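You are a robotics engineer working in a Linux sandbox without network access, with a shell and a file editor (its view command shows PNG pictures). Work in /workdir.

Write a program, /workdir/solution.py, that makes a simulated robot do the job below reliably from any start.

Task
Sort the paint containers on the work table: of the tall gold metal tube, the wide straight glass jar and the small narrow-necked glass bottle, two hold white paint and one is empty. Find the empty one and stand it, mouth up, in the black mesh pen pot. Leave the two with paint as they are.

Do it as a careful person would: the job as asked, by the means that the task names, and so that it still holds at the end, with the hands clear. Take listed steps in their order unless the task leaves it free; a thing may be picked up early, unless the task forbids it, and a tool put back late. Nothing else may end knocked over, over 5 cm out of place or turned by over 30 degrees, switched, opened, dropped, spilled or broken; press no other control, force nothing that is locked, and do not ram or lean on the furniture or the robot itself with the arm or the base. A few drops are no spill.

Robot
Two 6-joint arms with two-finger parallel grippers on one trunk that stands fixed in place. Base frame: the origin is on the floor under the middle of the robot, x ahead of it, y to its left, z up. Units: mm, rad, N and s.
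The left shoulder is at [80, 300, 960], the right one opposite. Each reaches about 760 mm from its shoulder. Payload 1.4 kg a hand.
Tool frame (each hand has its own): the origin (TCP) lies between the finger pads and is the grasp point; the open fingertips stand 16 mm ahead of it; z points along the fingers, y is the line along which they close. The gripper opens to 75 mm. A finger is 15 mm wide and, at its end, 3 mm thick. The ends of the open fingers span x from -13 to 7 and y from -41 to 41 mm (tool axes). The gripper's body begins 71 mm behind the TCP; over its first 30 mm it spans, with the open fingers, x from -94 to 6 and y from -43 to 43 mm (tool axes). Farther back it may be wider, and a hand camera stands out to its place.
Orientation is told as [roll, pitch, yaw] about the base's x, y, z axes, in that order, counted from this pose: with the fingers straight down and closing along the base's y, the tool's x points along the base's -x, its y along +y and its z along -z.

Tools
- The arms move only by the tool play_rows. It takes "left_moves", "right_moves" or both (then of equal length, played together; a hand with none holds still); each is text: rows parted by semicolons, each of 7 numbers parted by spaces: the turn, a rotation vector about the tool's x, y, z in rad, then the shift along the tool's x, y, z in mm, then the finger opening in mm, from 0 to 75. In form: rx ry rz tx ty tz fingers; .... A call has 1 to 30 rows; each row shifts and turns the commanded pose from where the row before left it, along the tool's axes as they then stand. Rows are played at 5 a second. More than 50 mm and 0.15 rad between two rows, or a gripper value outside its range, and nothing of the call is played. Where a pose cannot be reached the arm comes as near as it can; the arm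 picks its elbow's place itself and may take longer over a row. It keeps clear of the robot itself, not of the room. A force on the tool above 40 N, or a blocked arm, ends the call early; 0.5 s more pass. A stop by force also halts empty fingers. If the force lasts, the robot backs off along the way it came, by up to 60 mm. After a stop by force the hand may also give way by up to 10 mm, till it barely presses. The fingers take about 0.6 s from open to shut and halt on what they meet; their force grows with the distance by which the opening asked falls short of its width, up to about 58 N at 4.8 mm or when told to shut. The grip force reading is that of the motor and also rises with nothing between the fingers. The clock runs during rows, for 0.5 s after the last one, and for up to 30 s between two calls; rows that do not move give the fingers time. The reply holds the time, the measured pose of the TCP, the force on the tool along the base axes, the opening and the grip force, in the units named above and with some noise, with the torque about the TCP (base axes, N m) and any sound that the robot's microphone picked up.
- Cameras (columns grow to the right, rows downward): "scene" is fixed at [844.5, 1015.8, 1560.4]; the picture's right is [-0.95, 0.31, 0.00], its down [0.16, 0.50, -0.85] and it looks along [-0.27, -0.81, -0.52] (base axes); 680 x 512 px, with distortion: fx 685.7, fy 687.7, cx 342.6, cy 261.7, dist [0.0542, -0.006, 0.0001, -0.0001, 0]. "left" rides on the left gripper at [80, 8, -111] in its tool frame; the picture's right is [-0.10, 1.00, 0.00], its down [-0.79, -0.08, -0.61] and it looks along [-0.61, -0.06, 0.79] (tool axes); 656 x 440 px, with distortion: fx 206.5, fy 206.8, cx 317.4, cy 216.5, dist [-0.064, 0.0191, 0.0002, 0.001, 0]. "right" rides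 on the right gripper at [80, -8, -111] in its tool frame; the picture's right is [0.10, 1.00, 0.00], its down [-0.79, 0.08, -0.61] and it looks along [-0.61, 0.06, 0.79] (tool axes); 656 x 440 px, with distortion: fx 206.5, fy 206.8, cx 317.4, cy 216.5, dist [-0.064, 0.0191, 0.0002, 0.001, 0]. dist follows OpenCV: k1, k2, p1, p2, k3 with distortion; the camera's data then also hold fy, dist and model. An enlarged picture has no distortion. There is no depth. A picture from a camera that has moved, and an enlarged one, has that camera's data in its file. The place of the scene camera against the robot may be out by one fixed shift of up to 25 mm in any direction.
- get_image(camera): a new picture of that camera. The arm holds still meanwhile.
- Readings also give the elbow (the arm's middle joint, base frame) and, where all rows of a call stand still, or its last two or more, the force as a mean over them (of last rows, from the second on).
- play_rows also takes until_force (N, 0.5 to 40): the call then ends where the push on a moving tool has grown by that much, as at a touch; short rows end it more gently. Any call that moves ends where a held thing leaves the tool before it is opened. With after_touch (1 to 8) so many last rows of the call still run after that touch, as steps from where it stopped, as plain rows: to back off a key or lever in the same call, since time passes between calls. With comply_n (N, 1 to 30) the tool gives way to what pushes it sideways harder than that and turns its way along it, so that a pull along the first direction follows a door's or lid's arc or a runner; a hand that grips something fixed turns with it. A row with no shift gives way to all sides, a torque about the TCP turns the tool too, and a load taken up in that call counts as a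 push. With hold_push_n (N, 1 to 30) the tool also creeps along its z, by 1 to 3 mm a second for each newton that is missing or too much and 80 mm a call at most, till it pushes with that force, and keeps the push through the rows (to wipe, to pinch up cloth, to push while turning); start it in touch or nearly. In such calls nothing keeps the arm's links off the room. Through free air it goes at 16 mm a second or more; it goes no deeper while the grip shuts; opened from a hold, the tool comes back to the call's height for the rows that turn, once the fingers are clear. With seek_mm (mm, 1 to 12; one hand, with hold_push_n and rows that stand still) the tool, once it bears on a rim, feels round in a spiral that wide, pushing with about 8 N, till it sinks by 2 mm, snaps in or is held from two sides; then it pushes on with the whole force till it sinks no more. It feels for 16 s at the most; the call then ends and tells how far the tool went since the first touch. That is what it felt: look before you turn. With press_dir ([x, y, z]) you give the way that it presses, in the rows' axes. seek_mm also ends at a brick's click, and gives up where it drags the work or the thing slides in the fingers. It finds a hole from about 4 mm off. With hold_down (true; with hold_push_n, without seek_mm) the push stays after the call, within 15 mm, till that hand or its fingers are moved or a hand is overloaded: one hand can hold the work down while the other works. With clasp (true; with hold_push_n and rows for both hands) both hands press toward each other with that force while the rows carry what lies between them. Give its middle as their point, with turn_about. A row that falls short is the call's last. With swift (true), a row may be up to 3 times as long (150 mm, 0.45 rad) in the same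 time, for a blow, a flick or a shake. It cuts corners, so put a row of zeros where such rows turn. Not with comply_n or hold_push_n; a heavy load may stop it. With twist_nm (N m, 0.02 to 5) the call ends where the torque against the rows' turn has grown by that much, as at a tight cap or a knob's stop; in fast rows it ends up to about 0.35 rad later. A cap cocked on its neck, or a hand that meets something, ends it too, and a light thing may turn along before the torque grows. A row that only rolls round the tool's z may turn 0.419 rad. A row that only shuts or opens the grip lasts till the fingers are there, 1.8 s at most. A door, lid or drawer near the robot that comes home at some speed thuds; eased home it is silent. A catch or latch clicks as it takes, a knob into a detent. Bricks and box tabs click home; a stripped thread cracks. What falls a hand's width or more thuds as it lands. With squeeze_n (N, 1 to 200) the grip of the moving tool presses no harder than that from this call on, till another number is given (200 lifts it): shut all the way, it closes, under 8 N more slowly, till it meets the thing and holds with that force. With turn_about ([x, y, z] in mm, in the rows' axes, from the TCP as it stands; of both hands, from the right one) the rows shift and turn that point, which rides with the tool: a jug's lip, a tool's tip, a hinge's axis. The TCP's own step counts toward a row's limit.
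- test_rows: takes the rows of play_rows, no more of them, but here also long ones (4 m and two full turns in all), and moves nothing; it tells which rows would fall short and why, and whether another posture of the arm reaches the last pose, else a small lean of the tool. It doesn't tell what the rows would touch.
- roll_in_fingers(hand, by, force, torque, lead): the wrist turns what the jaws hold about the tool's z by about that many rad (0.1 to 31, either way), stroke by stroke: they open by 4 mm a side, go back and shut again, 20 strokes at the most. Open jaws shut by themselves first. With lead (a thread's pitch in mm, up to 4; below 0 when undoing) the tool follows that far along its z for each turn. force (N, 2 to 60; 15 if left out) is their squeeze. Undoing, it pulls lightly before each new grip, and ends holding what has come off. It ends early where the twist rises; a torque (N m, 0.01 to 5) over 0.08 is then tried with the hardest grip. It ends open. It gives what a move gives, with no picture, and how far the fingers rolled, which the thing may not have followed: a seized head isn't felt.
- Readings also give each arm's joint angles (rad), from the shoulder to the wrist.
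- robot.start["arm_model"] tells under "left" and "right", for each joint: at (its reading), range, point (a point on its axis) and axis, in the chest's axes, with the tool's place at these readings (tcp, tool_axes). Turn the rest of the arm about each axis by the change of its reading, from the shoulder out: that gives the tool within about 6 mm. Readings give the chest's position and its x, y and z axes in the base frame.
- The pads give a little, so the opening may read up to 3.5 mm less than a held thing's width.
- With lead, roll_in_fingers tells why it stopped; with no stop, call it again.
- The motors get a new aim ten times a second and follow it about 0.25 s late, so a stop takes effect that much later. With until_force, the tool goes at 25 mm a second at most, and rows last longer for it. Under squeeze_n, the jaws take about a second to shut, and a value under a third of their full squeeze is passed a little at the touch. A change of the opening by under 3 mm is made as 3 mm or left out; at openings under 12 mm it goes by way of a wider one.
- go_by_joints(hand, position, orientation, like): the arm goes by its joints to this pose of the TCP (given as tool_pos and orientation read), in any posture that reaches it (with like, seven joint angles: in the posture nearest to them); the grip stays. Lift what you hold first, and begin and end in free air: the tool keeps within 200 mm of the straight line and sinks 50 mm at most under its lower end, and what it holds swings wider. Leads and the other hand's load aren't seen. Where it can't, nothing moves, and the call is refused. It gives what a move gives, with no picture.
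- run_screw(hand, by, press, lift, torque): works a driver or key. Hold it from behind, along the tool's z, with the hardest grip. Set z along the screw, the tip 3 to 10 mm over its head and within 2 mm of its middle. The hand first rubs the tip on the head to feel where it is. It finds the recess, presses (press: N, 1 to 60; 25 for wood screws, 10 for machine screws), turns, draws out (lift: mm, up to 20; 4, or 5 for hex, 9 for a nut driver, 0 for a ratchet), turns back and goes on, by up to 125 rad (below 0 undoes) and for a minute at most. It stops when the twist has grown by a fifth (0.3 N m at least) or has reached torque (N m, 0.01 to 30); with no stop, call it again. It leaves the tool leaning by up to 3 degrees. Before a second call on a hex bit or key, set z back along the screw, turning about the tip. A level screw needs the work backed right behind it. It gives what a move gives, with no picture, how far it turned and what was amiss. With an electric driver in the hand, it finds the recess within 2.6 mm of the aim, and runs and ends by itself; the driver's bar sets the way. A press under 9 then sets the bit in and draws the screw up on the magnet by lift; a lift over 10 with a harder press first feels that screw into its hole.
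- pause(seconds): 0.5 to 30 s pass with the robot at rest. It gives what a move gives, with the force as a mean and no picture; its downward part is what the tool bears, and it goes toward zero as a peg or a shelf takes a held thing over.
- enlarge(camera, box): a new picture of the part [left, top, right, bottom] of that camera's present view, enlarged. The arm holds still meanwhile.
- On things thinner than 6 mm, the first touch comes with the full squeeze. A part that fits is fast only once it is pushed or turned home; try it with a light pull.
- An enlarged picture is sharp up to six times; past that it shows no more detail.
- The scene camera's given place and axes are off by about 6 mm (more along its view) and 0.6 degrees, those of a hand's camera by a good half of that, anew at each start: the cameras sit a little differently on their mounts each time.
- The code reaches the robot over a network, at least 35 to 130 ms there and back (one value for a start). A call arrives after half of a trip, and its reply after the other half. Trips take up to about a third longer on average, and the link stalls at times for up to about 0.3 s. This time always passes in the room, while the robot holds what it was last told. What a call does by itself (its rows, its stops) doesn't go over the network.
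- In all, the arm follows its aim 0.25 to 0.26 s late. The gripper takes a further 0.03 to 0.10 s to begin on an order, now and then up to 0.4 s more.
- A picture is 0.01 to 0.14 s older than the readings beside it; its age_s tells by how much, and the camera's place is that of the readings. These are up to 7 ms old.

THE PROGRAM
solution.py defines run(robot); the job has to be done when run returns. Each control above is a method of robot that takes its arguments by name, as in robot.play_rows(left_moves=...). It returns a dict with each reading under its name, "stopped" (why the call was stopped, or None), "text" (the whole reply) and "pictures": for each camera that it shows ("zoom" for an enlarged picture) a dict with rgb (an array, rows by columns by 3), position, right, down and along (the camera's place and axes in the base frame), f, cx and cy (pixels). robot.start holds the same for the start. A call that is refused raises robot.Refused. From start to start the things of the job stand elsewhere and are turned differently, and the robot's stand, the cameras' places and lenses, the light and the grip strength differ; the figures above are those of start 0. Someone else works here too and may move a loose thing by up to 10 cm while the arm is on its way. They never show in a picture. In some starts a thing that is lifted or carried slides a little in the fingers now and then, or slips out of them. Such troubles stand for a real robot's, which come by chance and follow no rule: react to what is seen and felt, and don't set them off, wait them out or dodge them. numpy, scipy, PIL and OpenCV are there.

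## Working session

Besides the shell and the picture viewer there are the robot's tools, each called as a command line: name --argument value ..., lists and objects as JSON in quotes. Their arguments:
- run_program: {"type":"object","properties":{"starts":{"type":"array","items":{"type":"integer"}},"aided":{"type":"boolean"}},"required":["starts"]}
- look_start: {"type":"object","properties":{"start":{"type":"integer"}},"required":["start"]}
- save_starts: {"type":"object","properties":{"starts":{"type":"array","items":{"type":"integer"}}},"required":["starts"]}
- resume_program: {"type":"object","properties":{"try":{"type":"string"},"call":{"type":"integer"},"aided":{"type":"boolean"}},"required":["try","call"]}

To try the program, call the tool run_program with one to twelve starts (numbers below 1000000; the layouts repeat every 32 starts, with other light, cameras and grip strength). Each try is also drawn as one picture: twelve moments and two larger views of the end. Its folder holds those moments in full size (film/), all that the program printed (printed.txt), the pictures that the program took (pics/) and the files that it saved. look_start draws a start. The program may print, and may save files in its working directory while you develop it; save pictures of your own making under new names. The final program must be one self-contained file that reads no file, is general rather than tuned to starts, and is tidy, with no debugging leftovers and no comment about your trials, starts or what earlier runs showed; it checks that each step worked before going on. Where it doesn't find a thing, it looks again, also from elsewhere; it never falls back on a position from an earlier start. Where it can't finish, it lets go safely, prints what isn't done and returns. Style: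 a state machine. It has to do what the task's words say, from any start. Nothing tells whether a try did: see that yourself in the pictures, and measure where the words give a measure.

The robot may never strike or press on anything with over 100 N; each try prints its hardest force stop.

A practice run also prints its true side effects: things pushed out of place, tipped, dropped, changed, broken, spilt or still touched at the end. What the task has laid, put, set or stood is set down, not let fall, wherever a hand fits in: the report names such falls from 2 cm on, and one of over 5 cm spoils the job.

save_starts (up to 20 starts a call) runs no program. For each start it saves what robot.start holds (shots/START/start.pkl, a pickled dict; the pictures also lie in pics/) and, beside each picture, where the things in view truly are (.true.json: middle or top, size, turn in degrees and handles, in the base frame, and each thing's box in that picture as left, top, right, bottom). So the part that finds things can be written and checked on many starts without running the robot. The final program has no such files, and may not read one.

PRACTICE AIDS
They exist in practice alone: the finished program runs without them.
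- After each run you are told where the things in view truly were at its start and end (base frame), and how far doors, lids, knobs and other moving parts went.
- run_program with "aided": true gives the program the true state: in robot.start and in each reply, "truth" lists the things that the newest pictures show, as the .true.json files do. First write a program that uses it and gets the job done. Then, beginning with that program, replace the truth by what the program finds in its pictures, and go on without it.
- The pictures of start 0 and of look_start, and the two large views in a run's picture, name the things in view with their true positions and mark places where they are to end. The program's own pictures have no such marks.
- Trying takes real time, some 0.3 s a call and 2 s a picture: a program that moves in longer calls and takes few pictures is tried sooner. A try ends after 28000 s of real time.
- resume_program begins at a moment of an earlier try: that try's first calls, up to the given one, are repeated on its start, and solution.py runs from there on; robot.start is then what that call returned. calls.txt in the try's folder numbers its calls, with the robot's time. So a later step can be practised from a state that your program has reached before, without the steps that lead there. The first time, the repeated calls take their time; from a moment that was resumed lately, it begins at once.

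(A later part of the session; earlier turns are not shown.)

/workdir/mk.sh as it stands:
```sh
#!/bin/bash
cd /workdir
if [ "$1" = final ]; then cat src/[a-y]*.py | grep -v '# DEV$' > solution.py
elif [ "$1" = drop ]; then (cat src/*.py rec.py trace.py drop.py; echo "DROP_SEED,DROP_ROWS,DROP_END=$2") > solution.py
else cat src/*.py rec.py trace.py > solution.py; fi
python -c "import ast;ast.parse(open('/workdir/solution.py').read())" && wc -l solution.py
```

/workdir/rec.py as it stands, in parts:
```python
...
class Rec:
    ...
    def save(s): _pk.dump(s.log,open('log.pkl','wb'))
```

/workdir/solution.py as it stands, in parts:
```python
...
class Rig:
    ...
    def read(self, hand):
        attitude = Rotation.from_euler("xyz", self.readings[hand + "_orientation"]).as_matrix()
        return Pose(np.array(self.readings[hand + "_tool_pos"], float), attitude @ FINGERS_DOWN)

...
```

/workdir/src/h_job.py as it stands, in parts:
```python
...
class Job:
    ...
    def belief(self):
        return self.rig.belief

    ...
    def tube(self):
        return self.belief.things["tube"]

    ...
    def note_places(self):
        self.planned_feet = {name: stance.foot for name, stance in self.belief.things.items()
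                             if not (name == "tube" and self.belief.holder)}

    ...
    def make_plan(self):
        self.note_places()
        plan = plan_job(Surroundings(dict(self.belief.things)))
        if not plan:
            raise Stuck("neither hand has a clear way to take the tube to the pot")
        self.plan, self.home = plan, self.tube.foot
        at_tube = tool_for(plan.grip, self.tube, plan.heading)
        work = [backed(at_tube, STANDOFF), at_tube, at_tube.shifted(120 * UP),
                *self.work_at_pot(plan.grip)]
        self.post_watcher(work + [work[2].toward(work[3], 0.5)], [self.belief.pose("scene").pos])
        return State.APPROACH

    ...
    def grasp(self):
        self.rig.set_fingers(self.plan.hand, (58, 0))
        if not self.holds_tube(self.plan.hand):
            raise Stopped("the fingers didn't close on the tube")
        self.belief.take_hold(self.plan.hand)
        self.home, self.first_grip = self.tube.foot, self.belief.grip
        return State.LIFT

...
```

run_program --starts '[158,159,160,161,162,163,164,229,166,167]'

```text
start 158: the program ran to its end; ended at 77 s after 88 calls; force stops 0; side effects: none; picture: runs/025_start158/film.png
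truly, at the start (base frame, mm): metal tube vase middle [514.0, 240.0, 865.0], turned 172.0 degrees; pen pot middle [627.0, -55.0, 809.0], turned -155.0 degrees; bud vase middle [509.0, 50.0, 835.0], turned 35.0 degrees; small cylinder vase middle [541.0, 365.0, 837.0], turned 115.0 degrees; stapler arm middle [650.0, -201.0, 801.0], turned to -0.0 degrees (shut 0.0, open 9.0); stapler middle [650.0, -200.0, 776.0], turned -96.0 degrees; tape dispenser middle [740.0, -200.0, 796.0], turned -80.0 degrees; message card middle [720.0, 270.0, 760.0], its own corners [[779.0, 314.0, 760.0], [653.0, 301.0, 760.0], [661.0, 226.0, 760.0], [787.0, 239.0, 760.0]], 100% lying open
truly, at the end (base frame, mm): metal tube vase middle [635.0, -52.0, 869.0], turned 136.0 degrees; pen pot middle [627.0, -55.0, 809.0], turned -155.0 degrees; bud vase middle [509.0, 50.0, 835.0], turned 35.0 degrees; small cylinder vase middle [541.0, 365.0, 837.0], turned 115.0 degrees; stapler arm middle [650.0, -201.0, 801.0], turned to -0.0 degrees (shut 0.0, open 9.0); stapler middle [650.0, -200.0, 776.0], turned -96.0 degrees
truly, parts that move: stapler arm turns from 0 (shut) to 9 (open) degrees: -0 at the start, -0 to -0 on the way, -0 at the end; small spray bottle trigger turns from 0 (shut) to 20 (open) degrees: -0 at the start, -0 to -0 on the way, -0 at the end
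Done: the empty tube stands mouth up in the pen pot.

start 159: the program ran to its end; ended at 66 s after 77 calls; force stops 0; side effects: none; picture: runs/025_start159/film.png
truly, at the start (base frame, mm): metal tube vase middle [649.0, 31.0, 865.0], turned 82.0 degrees; pen pot middle [565.0, -71.0, 809.0], turned 1.0 degrees; bud vase middle [505.0, -193.0, 835.0], turned 120.0 degrees; small cylinder vase middle [577.0, 193.0, 837.0], turned -7.0 degrees; stapler arm middle [650.0, -251.0, 801.0], turned to -0.0 degrees (shut 0.0, open 9.0); stapler middle [650.0, -250.0, 776.0], turned -96.0 degrees; message card middle [720.0, 220.0, 760.0], its own corners [[779.0, 264.0, 760.0], [653.0, 251.0, 760.0], [661.0, 176.0, 760.0], [787.0, 189.0, 760.0]], 100% lying open; tape dispenser middle [740.0, -250.0, 796.0], turned -80.0 degrees
truly, at the end (base frame, mm): metal tube vase middle [571.0, -76.0, 869.0], turned 43.0 degrees; pen pot middle [565.0, -71.0, 809.0], turned 1.0 degrees; bud vase middle [505.0, -193.0, 835.0], turned 120.0 degrees; small cylinder vase middle [577.0, 193.0, 837.0], turned -7.0 degrees
truly, parts that move: stapler arm turns from 0 (shut) to 9 (open) degrees: -0 at the start, -0 to -0 on the way, -0 at the end; small spray bottle trigger turns from 0 (shut) to 20 (open) degrees: -0 at the start, -0 to -0 on the way, -0 at the end
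Done: the empty tube stands mouth up in the pen pot.

start 160: the program ran to its end; ended at 68 s after 80 calls; force stops 0; side effects: none; picture: runs/025_start160/film.png
truly, at the start (base frame, mm): metal tube vase middle [702.0, 143.0, 865.0], turned 58.0 degrees; pen pot middle [653.0, 15.0, 809.0], turned 17.0 degrees; bud vase middle [551.0, -195.0, 835.0], turned 14.0 degrees; small cylinder vase middle [502.0, 331.0, 837.0], turned 0.0 degrees; stapler arm middle [650.0, -201.0, 801.0], turned to -0.0 degrees (shut 0.0, open 9.0); stapler middle [650.0, -200.0, 776.0], turned -96.0 degrees; message card middle [720.0, 270.0, 760.0], its own corners [[779.0, 314.0, 760.0], [653.0, 301.0, 760.0], [661.0, 226.0, 760.0], [787.0, 239.0, 760.0]], 100% lying open; tape dispenser middle [740.0, -200.0, 796.0], turned -80.0 degrees
truly, at the end (base frame, mm): metal tube vase middle [661.0, 16.0, 869.0], turned 48.0 degrees; pen pot middle [653.0, 15.0, 809.0], turned 17.0 degrees; bud vase middle [551.0, -195.0, 835.0], turned 14.0 degrees; small cylinder vase middle [502.0, 331.0, 837.0], turned 0.0 degrees; stapler arm middle [650.0, -201.0, 801.0], turned to -0.0 degrees (shut 0.0, open 9.0); stapler middle [650.0, -200.0, 776.0], turned -96.0 degrees; tape dispenser middle [740.0, -200.0, 796.0], turned -80.0 degrees
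truly, parts that move: stapler arm turns from 0 (shut) to 9 (open) degrees: -0 at the start, -0 to -0 on the way, -0 at the end; small spray bottle trigger turns from 0 (shut) to 20 (open) degrees: -0 at the start, -0 to -0 on the way, -0 at the end
Done: the empty tube stands mouth up in the pen pot.

start 161: the program ran to its end; ended at 69 s after 75 calls; force stops 0; side effects: none; picture: runs/025_start161/film.png
truly, at the start (base frame, mm): metal tube vase middle [668.0, 86.0, 865.0], turned -173.0 degrees; pen pot middle [637.0, -123.0, 809.0], turned 90.0 degrees; bud vase middle [487.0, -109.0, 835.0], turned -80.0 degrees; small cylinder vase middle [542.0, 118.0, 837.0], turned 167.0 degrees; stapler arm middle [600.0, -301.0, 801.0], turned to -0.0 degrees (shut 0.0, open 9.0); stapler middle [600.0, -300.0, 776.0], turned -96.0 degrees; tape dispenser middle [690.0, -300.0, 796.0], turned -80.0 degrees; message card middle [670.0, 170.0, 760.0], its own corners [[729.0, 214.0, 760.0], [603.0, 201.0, 760.0], [611.0, 126.0, 760.0], [737.0, 139.0, 760.0]], 100% lying open; small spray bottle middle [830.0, -320.0, 872.0], turned -180.0 degrees; ball of twine middle [810.0, -170.0, 795.0], turned -90.0 degrees
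truly, at the end (base frame, mm): metal tube vase middle [645.0, -130.0, 869.0], turned -159.0 degrees; pen pot middle [637.0, -123.0, 809.0], turned 91.0 degrees; bud vase middle [487.0, -109.0, 835.0], turned -80.0 degrees; small cylinder vase middle [542.0, 118.0, 837.0], turned 167.0 degrees; stapler arm middle [600.0, -301.0, 801.0], turned to -0.0 degrees (shut 0.0, open 9.0); stapler middle [600.0, -300.0, 776.0], turned -96.0 degrees; tape dispenser middle [690.0, -300.0, 796.0], turned -80.0 degrees; small spray bottle middle [830.0, -320.0, 872.0], turned -180.0 degrees; ball of twine middle [810.0, -170.0, 795.0], turned -90.0 degrees; small spray bottle trigger middle [861.0, -320.0, 940.0], turned to -0.0 degrees (shut 0.0, open 20.0); message card middle [670.0, 170.0, 760.0], its own corners [[729.0, 214.0, 760.0], [603.0, 201.0, 760.0], [611.0, 126.0, 760.0], [737.0, 139.0, 760.0]], 100% lying open
truly, parts that move: stapler arm turns from 0 (shut) to 9 (open) degrees: -0 at the start, -0 to -0 on the way, -0 at the end; small spray bottle trigger turns from 0 (shut) to 20 (open) degrees: -0 at the start, -0 to -0 on the way, -0 at the end
Done: the empty tube stands mouth up in the pen pot.

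start 162: the program ran to its end; ended at 67 s after 77 calls; force stops 0; side effects: none; picture: runs/025_start162/film.png
truly, at the start (base frame, mm): metal tube vase middle [581.0, 75.0, 865.0], turned 175.0 degrees; pen pot middle [729.0, 31.0, 809.0], turned 148.0 degrees; bud vase middle [485.0, -120.0, 835.0], turned 55.0 degrees; small cylinder vase middle [589.0, 295.0, 837.0], turned -34.0 degrees; stapler arm middle [650.0, -201.0, 801.0], turned to -0.0 degrees (shut 0.0, open 9.0); stapler middle [650.0, -200.0, 776.0], turned -96.0 degrees; message card middle [720.0, 270.0, 760.0], its own corners [[779.0, 314.0, 760.0], [653.0, 301.0, 760.0], [661.0, 226.0, 760.0], [787.0, 239.0, 760.0]], 100% lying open; tape dispenser middle [740.0, -200.0, 796.0], turned -80.0 degrees
truly, at the end (base frame, mm): metal tube vase middle [732.0, 32.0, 869.0], turned 177.0 degrees; pen pot middle [729.0, 31.0, 809.0], turned 148.0 degrees; bud vase middle [485.0, -120.0, 835.0], turned 55.0 degrees; small cylinder vase middle [589.0, 295.0, 837.0], turned -34.0 degrees; stapler arm middle [650.0, -201.0, 801.0], turned to -0.0 degrees (shut 0.0, open 9.0); stapler middle [650.0, -200.0, 776.0], turned -96.0 degrees; tape dispenser middle [740.0, -200.0, 796.0], turned -80.0 degrees; ball of twine middle [860.0, -70.0, 795.0], turned -90.0 degrees; small spray bottle middle [880.0, -220.0, 872.0], turned -180.0 degrees
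truly, parts that move: stapler arm turns from 0 (shut) to 9 (open) degrees: -0 at the start, -0 to -0 on the way, -0 at the end; small spray bottle trigger turns from 0 (shut) to 20 (open) degrees: -0 at the start, -0 to -0 on the way, -0 at the end
Done: the empty tube stands mouth up in the pen pot.

start 163: the program ran to its end; ended at 67 s after 80 calls; force stops 0; side effects: none; picture: runs/025_start163/film.png
truly, at the start (base frame, mm): metal tube vase middle [528.0, 123.0, 865.0], turned -85.0 degrees; pen pot middle [619.0, -17.0, 809.0], turned -4.0 degrees; bud vase middle [490.0, 21.0, 835.0], turned -55.0 degrees; small cylinder vase middle [536.0, 313.0, 837.0], turned -93.0 degrees; stapler arm middle [650.0, -201.0, 801.0], turned to -0.0 degrees (shut 0.0, open 9.0); stapler middle [650.0, -200.0, 776.0], turned -96.0 degrees; message card middle [720.0, 270.0, 760.0], its own corners [[779.0, 314.0, 760.0], [653.0, 301.0, 760.0], [661.0, 226.0, 760.0], [787.0, 239.0, 760.0]], 100% lying open; tape dispenser middle [740.0, -200.0, 796.0], turned -80.0 degrees
truly, at the end (base frame, mm): metal tube vase middle [630.0, -9.0, 869.0], turned -73.0 degrees; pen pot middle [622.0, -16.0, 809.0], turned -4.0 degrees; bud vase middle [490.0, 21.0, 835.0], turned -55.0 degrees; small cylinder vase middle [536.0, 313.0, 837.0], turned -93.0 degrees; stapler arm middle [650.0, -201.0, 801.0], turned to -0.0 degrees (shut 0.0, open 9.0); message card middle [720.0, 270.0, 760.0], its own corners [[779.0, 314.0, 760.0], [653.0, 301.0, 760.0], [661.0, 226.0, 760.0], [787.0, 239.0, 760.0]], 100% lying open; stapler middle [650.0, -200.0, 776.0], turned -96.0 degrees
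truly, parts that move: stapler arm turns from 0 (shut) to 9 (open) degrees: -0 at the start, -0 to -0 on the way, -0 at the end; small spray bottle trigger turns from 0 (shut) to 20 (open) degrees: -0 at the start, -0 to -0 on the way, -0 at the end
Done: the empty tube stands mouth up in the pen pot.

start 164: the program ran to its end; ended at 63 s after 72 calls; force stops 0; side effects: none; picture: runs/025_start164/film.png
truly, at the start (base frame, mm): metal tube vase middle [493.0, 95.0, 865.0], turned -56.0 degrees; pen pot middle [609.0, 25.0, 809.0], turned 140.0 degrees; bud vase middle [493.0, -19.0, 835.0], turned 21.0 degrees; small cylinder vase middle [560.0, 230.0, 837.0], turned 42.0 degrees; stapler arm middle [650.0, -301.0, 801.0], turned to -0.0 degrees (shut 0.0, open 9.0); stapler middle [650.0, -300.0, 776.0], turned -96.0 degrees; tape dispenser middle [740.0, -300.0, 796.0], turned -80.0 degrees; message card middle [720.0, 170.0, 760.0], its own corners [[779.0, 214.0, 760.0], [653.0, 201.0, 760.0], [661.0, 126.0, 760.0], [787.0, 139.0, 760.0]], 100% lying open
truly, at the end (base frame, mm): metal tube vase middle [615.0, 29.0, 869.0], turned -17.0 degrees; pen pot middle [609.0, 25.0, 809.0], turned 140.0 degrees; bud vase middle [493.0, -19.0, 835.0], turned 21.0 degrees; small cylinder vase middle [560.0, 230.0, 837.0], turned 42.0 degrees; stapler arm middle [650.0, -301.0, 801.0], turned to -0.0 degrees (shut 0.0, open 9.0); stapler middle [650.0, -300.0, 776.0], turned -96.0 degrees; tape dispenser middle [740.0, -300.0, 796.0], turned -80.0 degrees; ball of twine middle [860.0, -170.0, 795.0], turned -90.0 degrees; small spray bottle middle [880.0, -320.0, 872.0], turned -180.0 degrees; small spray bottle trigger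 middle [911.0, -320.0, 940.0], turned to -0.0 degrees (shut 0.0, open 20.0); message card middle [720.0, 170.0, 760.0], its own corners [[779.0, 214.0, 760.0], [653.0, 201.0, 760.0], [661.0, 126.0, 760.0], [787.0, 139.0, 760.0]], 100% lying open
truly, parts that move: stapler arm turns from 0 (shut) to 9 (open) degrees: -0 at the start, -0 to -0 on the way, -0 at the end; small spray bottle trigger turns from 0 (shut) to 20 (open) degrees: -0 at the start, -0 to -0 on the way, -0 at the end
Done: the empty tube stands mouth up in the pen pot.

start 229: the program ran to its end; ended at 68 s after 85 calls; force stops 0; side effects: none; picture: runs/025_start229/film.png
truly, at the start (base frame, mm): metal tube vase middle [696.0, -5.0, 865.0], turned 80.0 degrees; pen pot middle [702.0, -103.0, 809.0], turned -80.0 degrees; bud vase middle [530.0, -44.0, 835.0], turned -166.0 degrees; small cylinder vase middle [533.0, 67.0, 837.0], turned 175.0 degrees; stapler arm middle [650.0, -251.0, 801.0], turned to -0.0 degrees (shut 0.0, open 9.0); stapler middle [650.0, -250.0, 776.0], turned -96.0 degrees; message card middle [720.0, 220.0, 760.0], its own corners [[779.0, 264.0, 760.0], [653.0, 251.0, 760.0], [661.0, 176.0, 760.0], [787.0, 189.0, 760.0]], 100% lying open; tape dispenser middle [740.0, -250.0, 796.0], turned -80.0 degrees
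truly, at the end (base frame, mm): metal tube vase middle [706.0, -103.0, 869.0], turned 53.0 degrees; pen pot middle [702.0, -103.0, 809.0], turned -80.0 degrees; bud vase middle [530.0, -44.0, 835.0], turned -166.0 degrees; small cylinder vase middle [533.0, 67.0, 837.0], turned 175.0 degrees; stapler arm middle [650.0, -251.0, 801.0], turned to -0.0 degrees (shut 0.0, open 9.0); message card middle [720.0, 220.0, 760.0], its own corners [[779.0, 264.0, 760.0], [653.0, 251.0, 760.0], [661.0, 176.0, 760.0], [787.0, 189.0, 760.0]], 100% lying open; stapler middle [650.0, -250.0, 776.0], turned -96.0 degrees
truly, parts that move: stapler arm turns from 0 (shut) to 9 (open) degrees: -0 at the start, -0 to -0 on the way, -0 at the end; small spray bottle trigger turns from 0 (shut) to 20 (open) degrees: -0 at the start, -0 to -0 on the way, -0 at the end
Done: the empty tube stands mouth up in the pen pot.

start 166: the program ran to its end; ended at 71 s after 81 calls; force stops 0; side effects: none; picture: runs/025_start166/film.png
truly, at the start (base frame, mm): metal tube vase middle [581.0, 7.0, 865.0], turned 54.0 degrees; pen pot middle [714.0, -152.0, 809.0], turned 140.0 degrees; bud vase middle [545.0, -232.0, 835.0], turned -34.0 degrees; small cylinder vase middle [553.0, 199.0, 837.0], turned 20.0 degrees; stapler arm middle [700.0, -301.0, 801.0], turned to -0.0 degrees (shut 0.0, open 9.0); stapler middle [700.0, -300.0, 776.0], turned -96.0 degrees; tape dispenser middle [790.0, -300.0, 796.0], turned -80.0 degrees; message card middle [770.0, 170.0, 760.0], its own corners [[829.0, 214.0, 760.0], [703.0, 201.0, 760.0], [711.0, 126.0, 760.0], [837.0, 139.0, 760.0]], 100% lying open
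truly, at the end (base frame, mm): metal tube vase middle [725.0, -148.0, 869.0], turned 16.0 degrees; pen pot middle [714.0, -152.0, 809.0], turned 140.0 degrees; bud vase middle [545.0, -232.0, 835.0], turned -34.0 degrees; small cylinder vase middle [553.0, 199.0, 837.0], turned 20.0 degrees; message card middle [770.0, 170.0, 760.0], its own corners [[829.0, 214.0, 760.0], [703.0, 201.0, 760.0], [711.0, 126.0, 760.0], [837.0, 139.0, 760.0]], 100% lying open; stapler arm middle [700.0, -301.0, 801.0], turned to -0.0 degrees (shut 0.0, open 9.0)
truly, parts that move: stapler arm turns from 0 (shut) to 9 (open) degrees: -0 at the start, -0 to -0 on the way, -0 at the end; small spray bottle trigger turns from 0 (shut) to 20 (open) degrees: -0 at the start, -0 to -0 on the way, -0 at the end
Done: the empty tube stands mouth up in the pen pot.

start 167: the program ran to its end; ended at 72 s after 83 calls; force stops 0; side effects: none; picture: runs/025_start167/film.png
truly, at the start (base frame, mm): metal tube vase middle [536.0, -68.0, 865.0], turned -128.0 degrees; pen pot middle [735.0, -45.0, 809.0], turned 75.0 degrees; bud vase middle [564.0, -250.0, 835.0], turned -172.0 degrees; small cylinder vase middle [563.0, 283.0, 837.0], turned 92.0 degrees; stapler arm middle [650.0, -301.0, 801.0], turned to -0.0 degrees (shut 0.0, open 9.0); stapler middle [650.0, -300.0, 776.0], turned -96.0 degrees; tape dispenser middle [740.0, -300.0, 796.0], turned -80.0 degrees; message card middle [720.0, 170.0, 760.0], its own corners [[779.0, 214.0, 760.0], [653.0, 201.0, 760.0], [661.0, 126.0, 760.0], [787.0, 139.0, 760.0]], 100% lying open
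truly, at the end (base frame, mm): metal tube vase middle [741.0, -44.0, 869.0], turned -115.0 degrees; pen pot middle [735.0, -45.0, 809.0], turned 75.0 degrees; bud vase middle [564.0, -250.0, 835.0], turned -172.0 degrees; small cylinder vase middle [563.0, 283.0, 837.0], turned 92.0 degrees; message card middle [720.0, 170.0, 760.0], its own corners [[779.0, 214.0, 760.0], [653.0, 201.0, 760.0], [661.0, 126.0, 760.0], [787.0, 139.0, 760.0]], 100% lying open; stapler arm middle [650.0, -301.0, 801.0], turned to -0.0 degrees (shut 0.0, open 9.0); stapler middle [650.0, -300.0, 776.0], turned -96.0 degrees
truly, parts that move: stapler arm turns from 0 (shut) to 9 (open) degrees: -0 at the start, -0 to -0 on the way, -0 at the end; small spray bottle trigger turns from 0 (shut) to 20 (open) degrees: -0 at the start, -0 to -0 on the way, -0 at the end
Done: the empty tube stands mouth up in the pen pot.
```

```bash
cd /workdir && cmp solution.py bak/final_v3.py && echo same; python - <<'EOF'
import glob
from PIL import Image, ImageDraw
runs=sorted(glob.glob('runs/02[345]_*'))
S=Image.new('RGB',(8*200,4*170))
for i,r in enumerate(runs):
    im=Image.open(r+'/film.png').convert('RGB').crop((987,400,1253,600)).resize((200,150))
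    S.paste(im,((i%8)*200,(i//8)*170+16)); ImageDraw.Draw(S).text(((i%8)*200+3,(i//8)*170+2),r[14:],fill=(255,255,0))
S.save('/tmp/ends.png')
S=Image.new('RGB',(1280,3*450))
for i,r in enumerate(['023_start139','023_start146','024_start156']):
    S.paste(Image.open(f'runs/{r}/film.png').convert('RGB').crop((0,0,1280,600)).resize((960,450)),(0,450*i))
S.crop((0,0,960,1350)).save('/tmp/slow.png')
for r in runs:
    L=[l.split() for l in open(r+'/calls.txt') if l.strip() and l[0].isdigit()]
    s=''.join('m' if l[-1]=='play_rows' else '.' for l in L)
    if len(L)>84: print(r[5:],s)
print(len(runs),{open(r+'/printed.txt').read().strip() for r in runs})
EOF
```

```text
same
023_start139 mmmm...mm...m...m...m..mm..mmmm...mmmmmmmm...mm...mm..m..mmmmm......m...m...m......m...m...mmm...mmmmm...
023_start142 mmmm...mm...m...m...m...m..m..m..mmmmm......m...m...m......mmm...mm...mmmm...mmmmm...
023_start146 mmmm...mm...m...mm..m..mmmm...mmmmmm...mm...mmm..m..mmmmm......m...m...m......m...mm...mm...mmmmm...
024_start156 mmmm...mm...m...m...mmm..m..mmmmm...mmmmmmm...mm...mm..mm..mmmmm......m...m...m......m...mm...mm......mmmmm...
025_start158 mmmm...mm...m...m...m...m...mm..m..mmmmm......m...m...m......mmm...m......mmm...mmmmm...
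025_start229 mmmm...m...mm...m...m...mm..m.....mmmmm......m...m...m......m...m...m...mm...mmmmm...
32 {'Done: the empty tube stands mouth up in the pen pot.'}
```

View /tmp/ends.png

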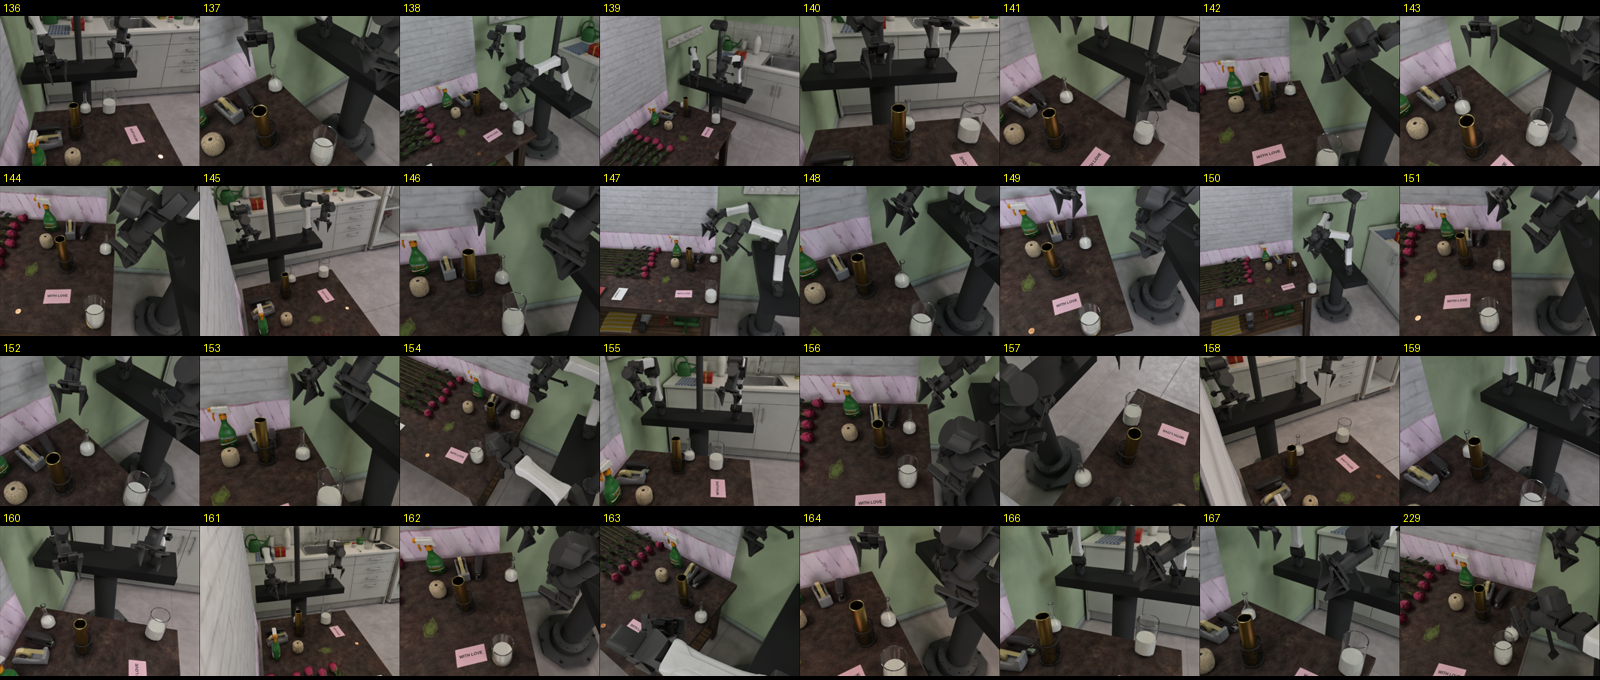

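View /tmp/slow.png

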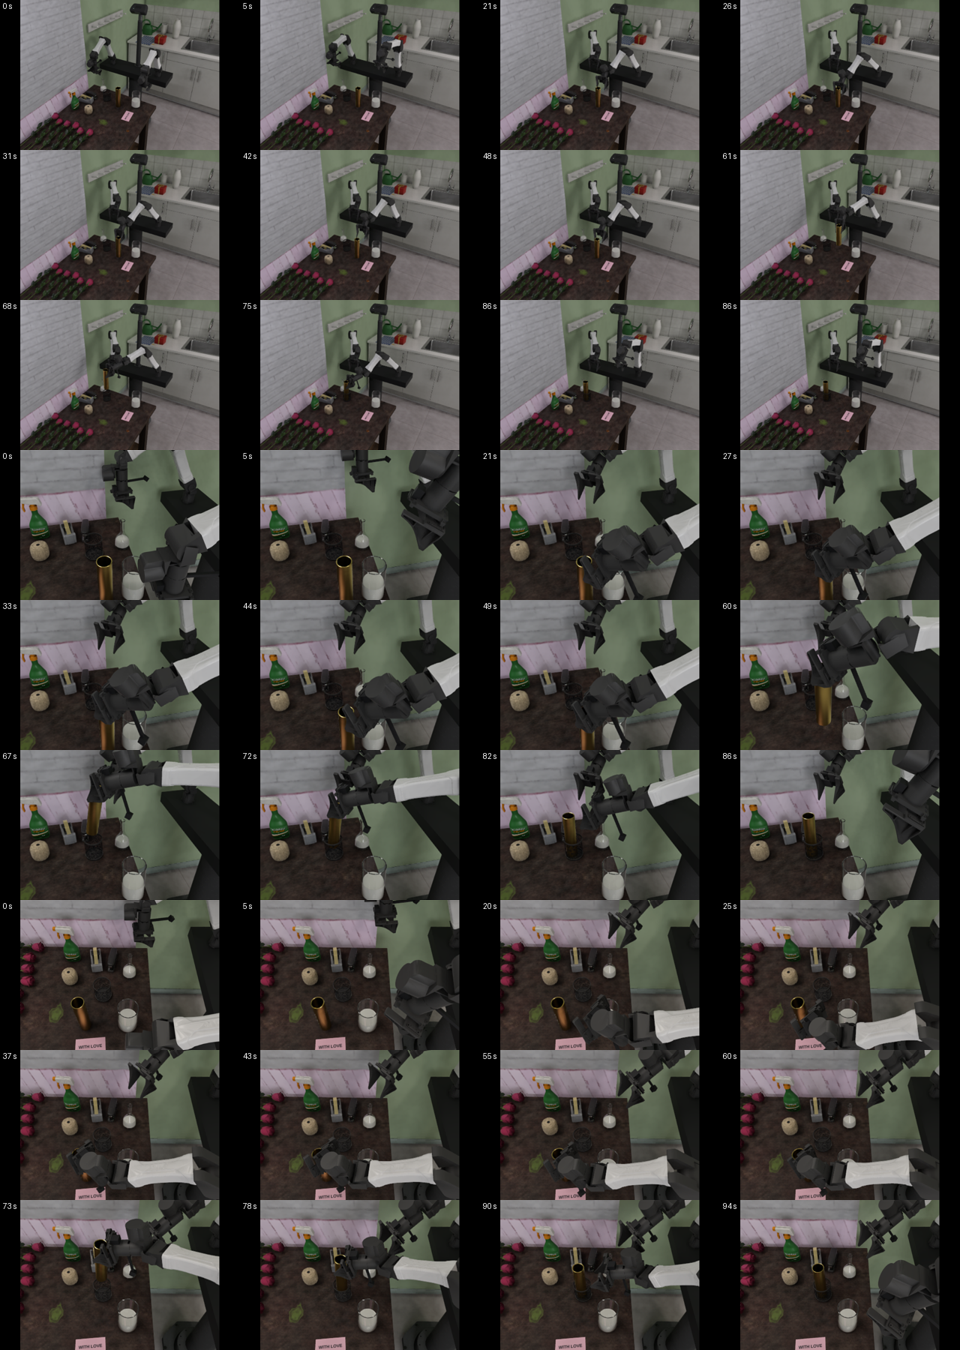

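```bash
cd /workdir && python - <<'EOF'
f='src/h_job.py'; s=open(f).read()
a="""        self.home, self.first_grip = self.tube.foot, self.belief.grip
"""
assert s.count(a)==1
open(f,'w').write(s.replace(a,a+"        self.note_places()\n"))
EOF
./mk.sh final && python lint.py && cp solution.py bak/final_v4.py && cp -r src bak/src_07 && diff bak/final_v3.py solution.py
```

```text
1422 solution.py
100 longest; blank runs: 0
1292a1293
>         self.note_places()
```

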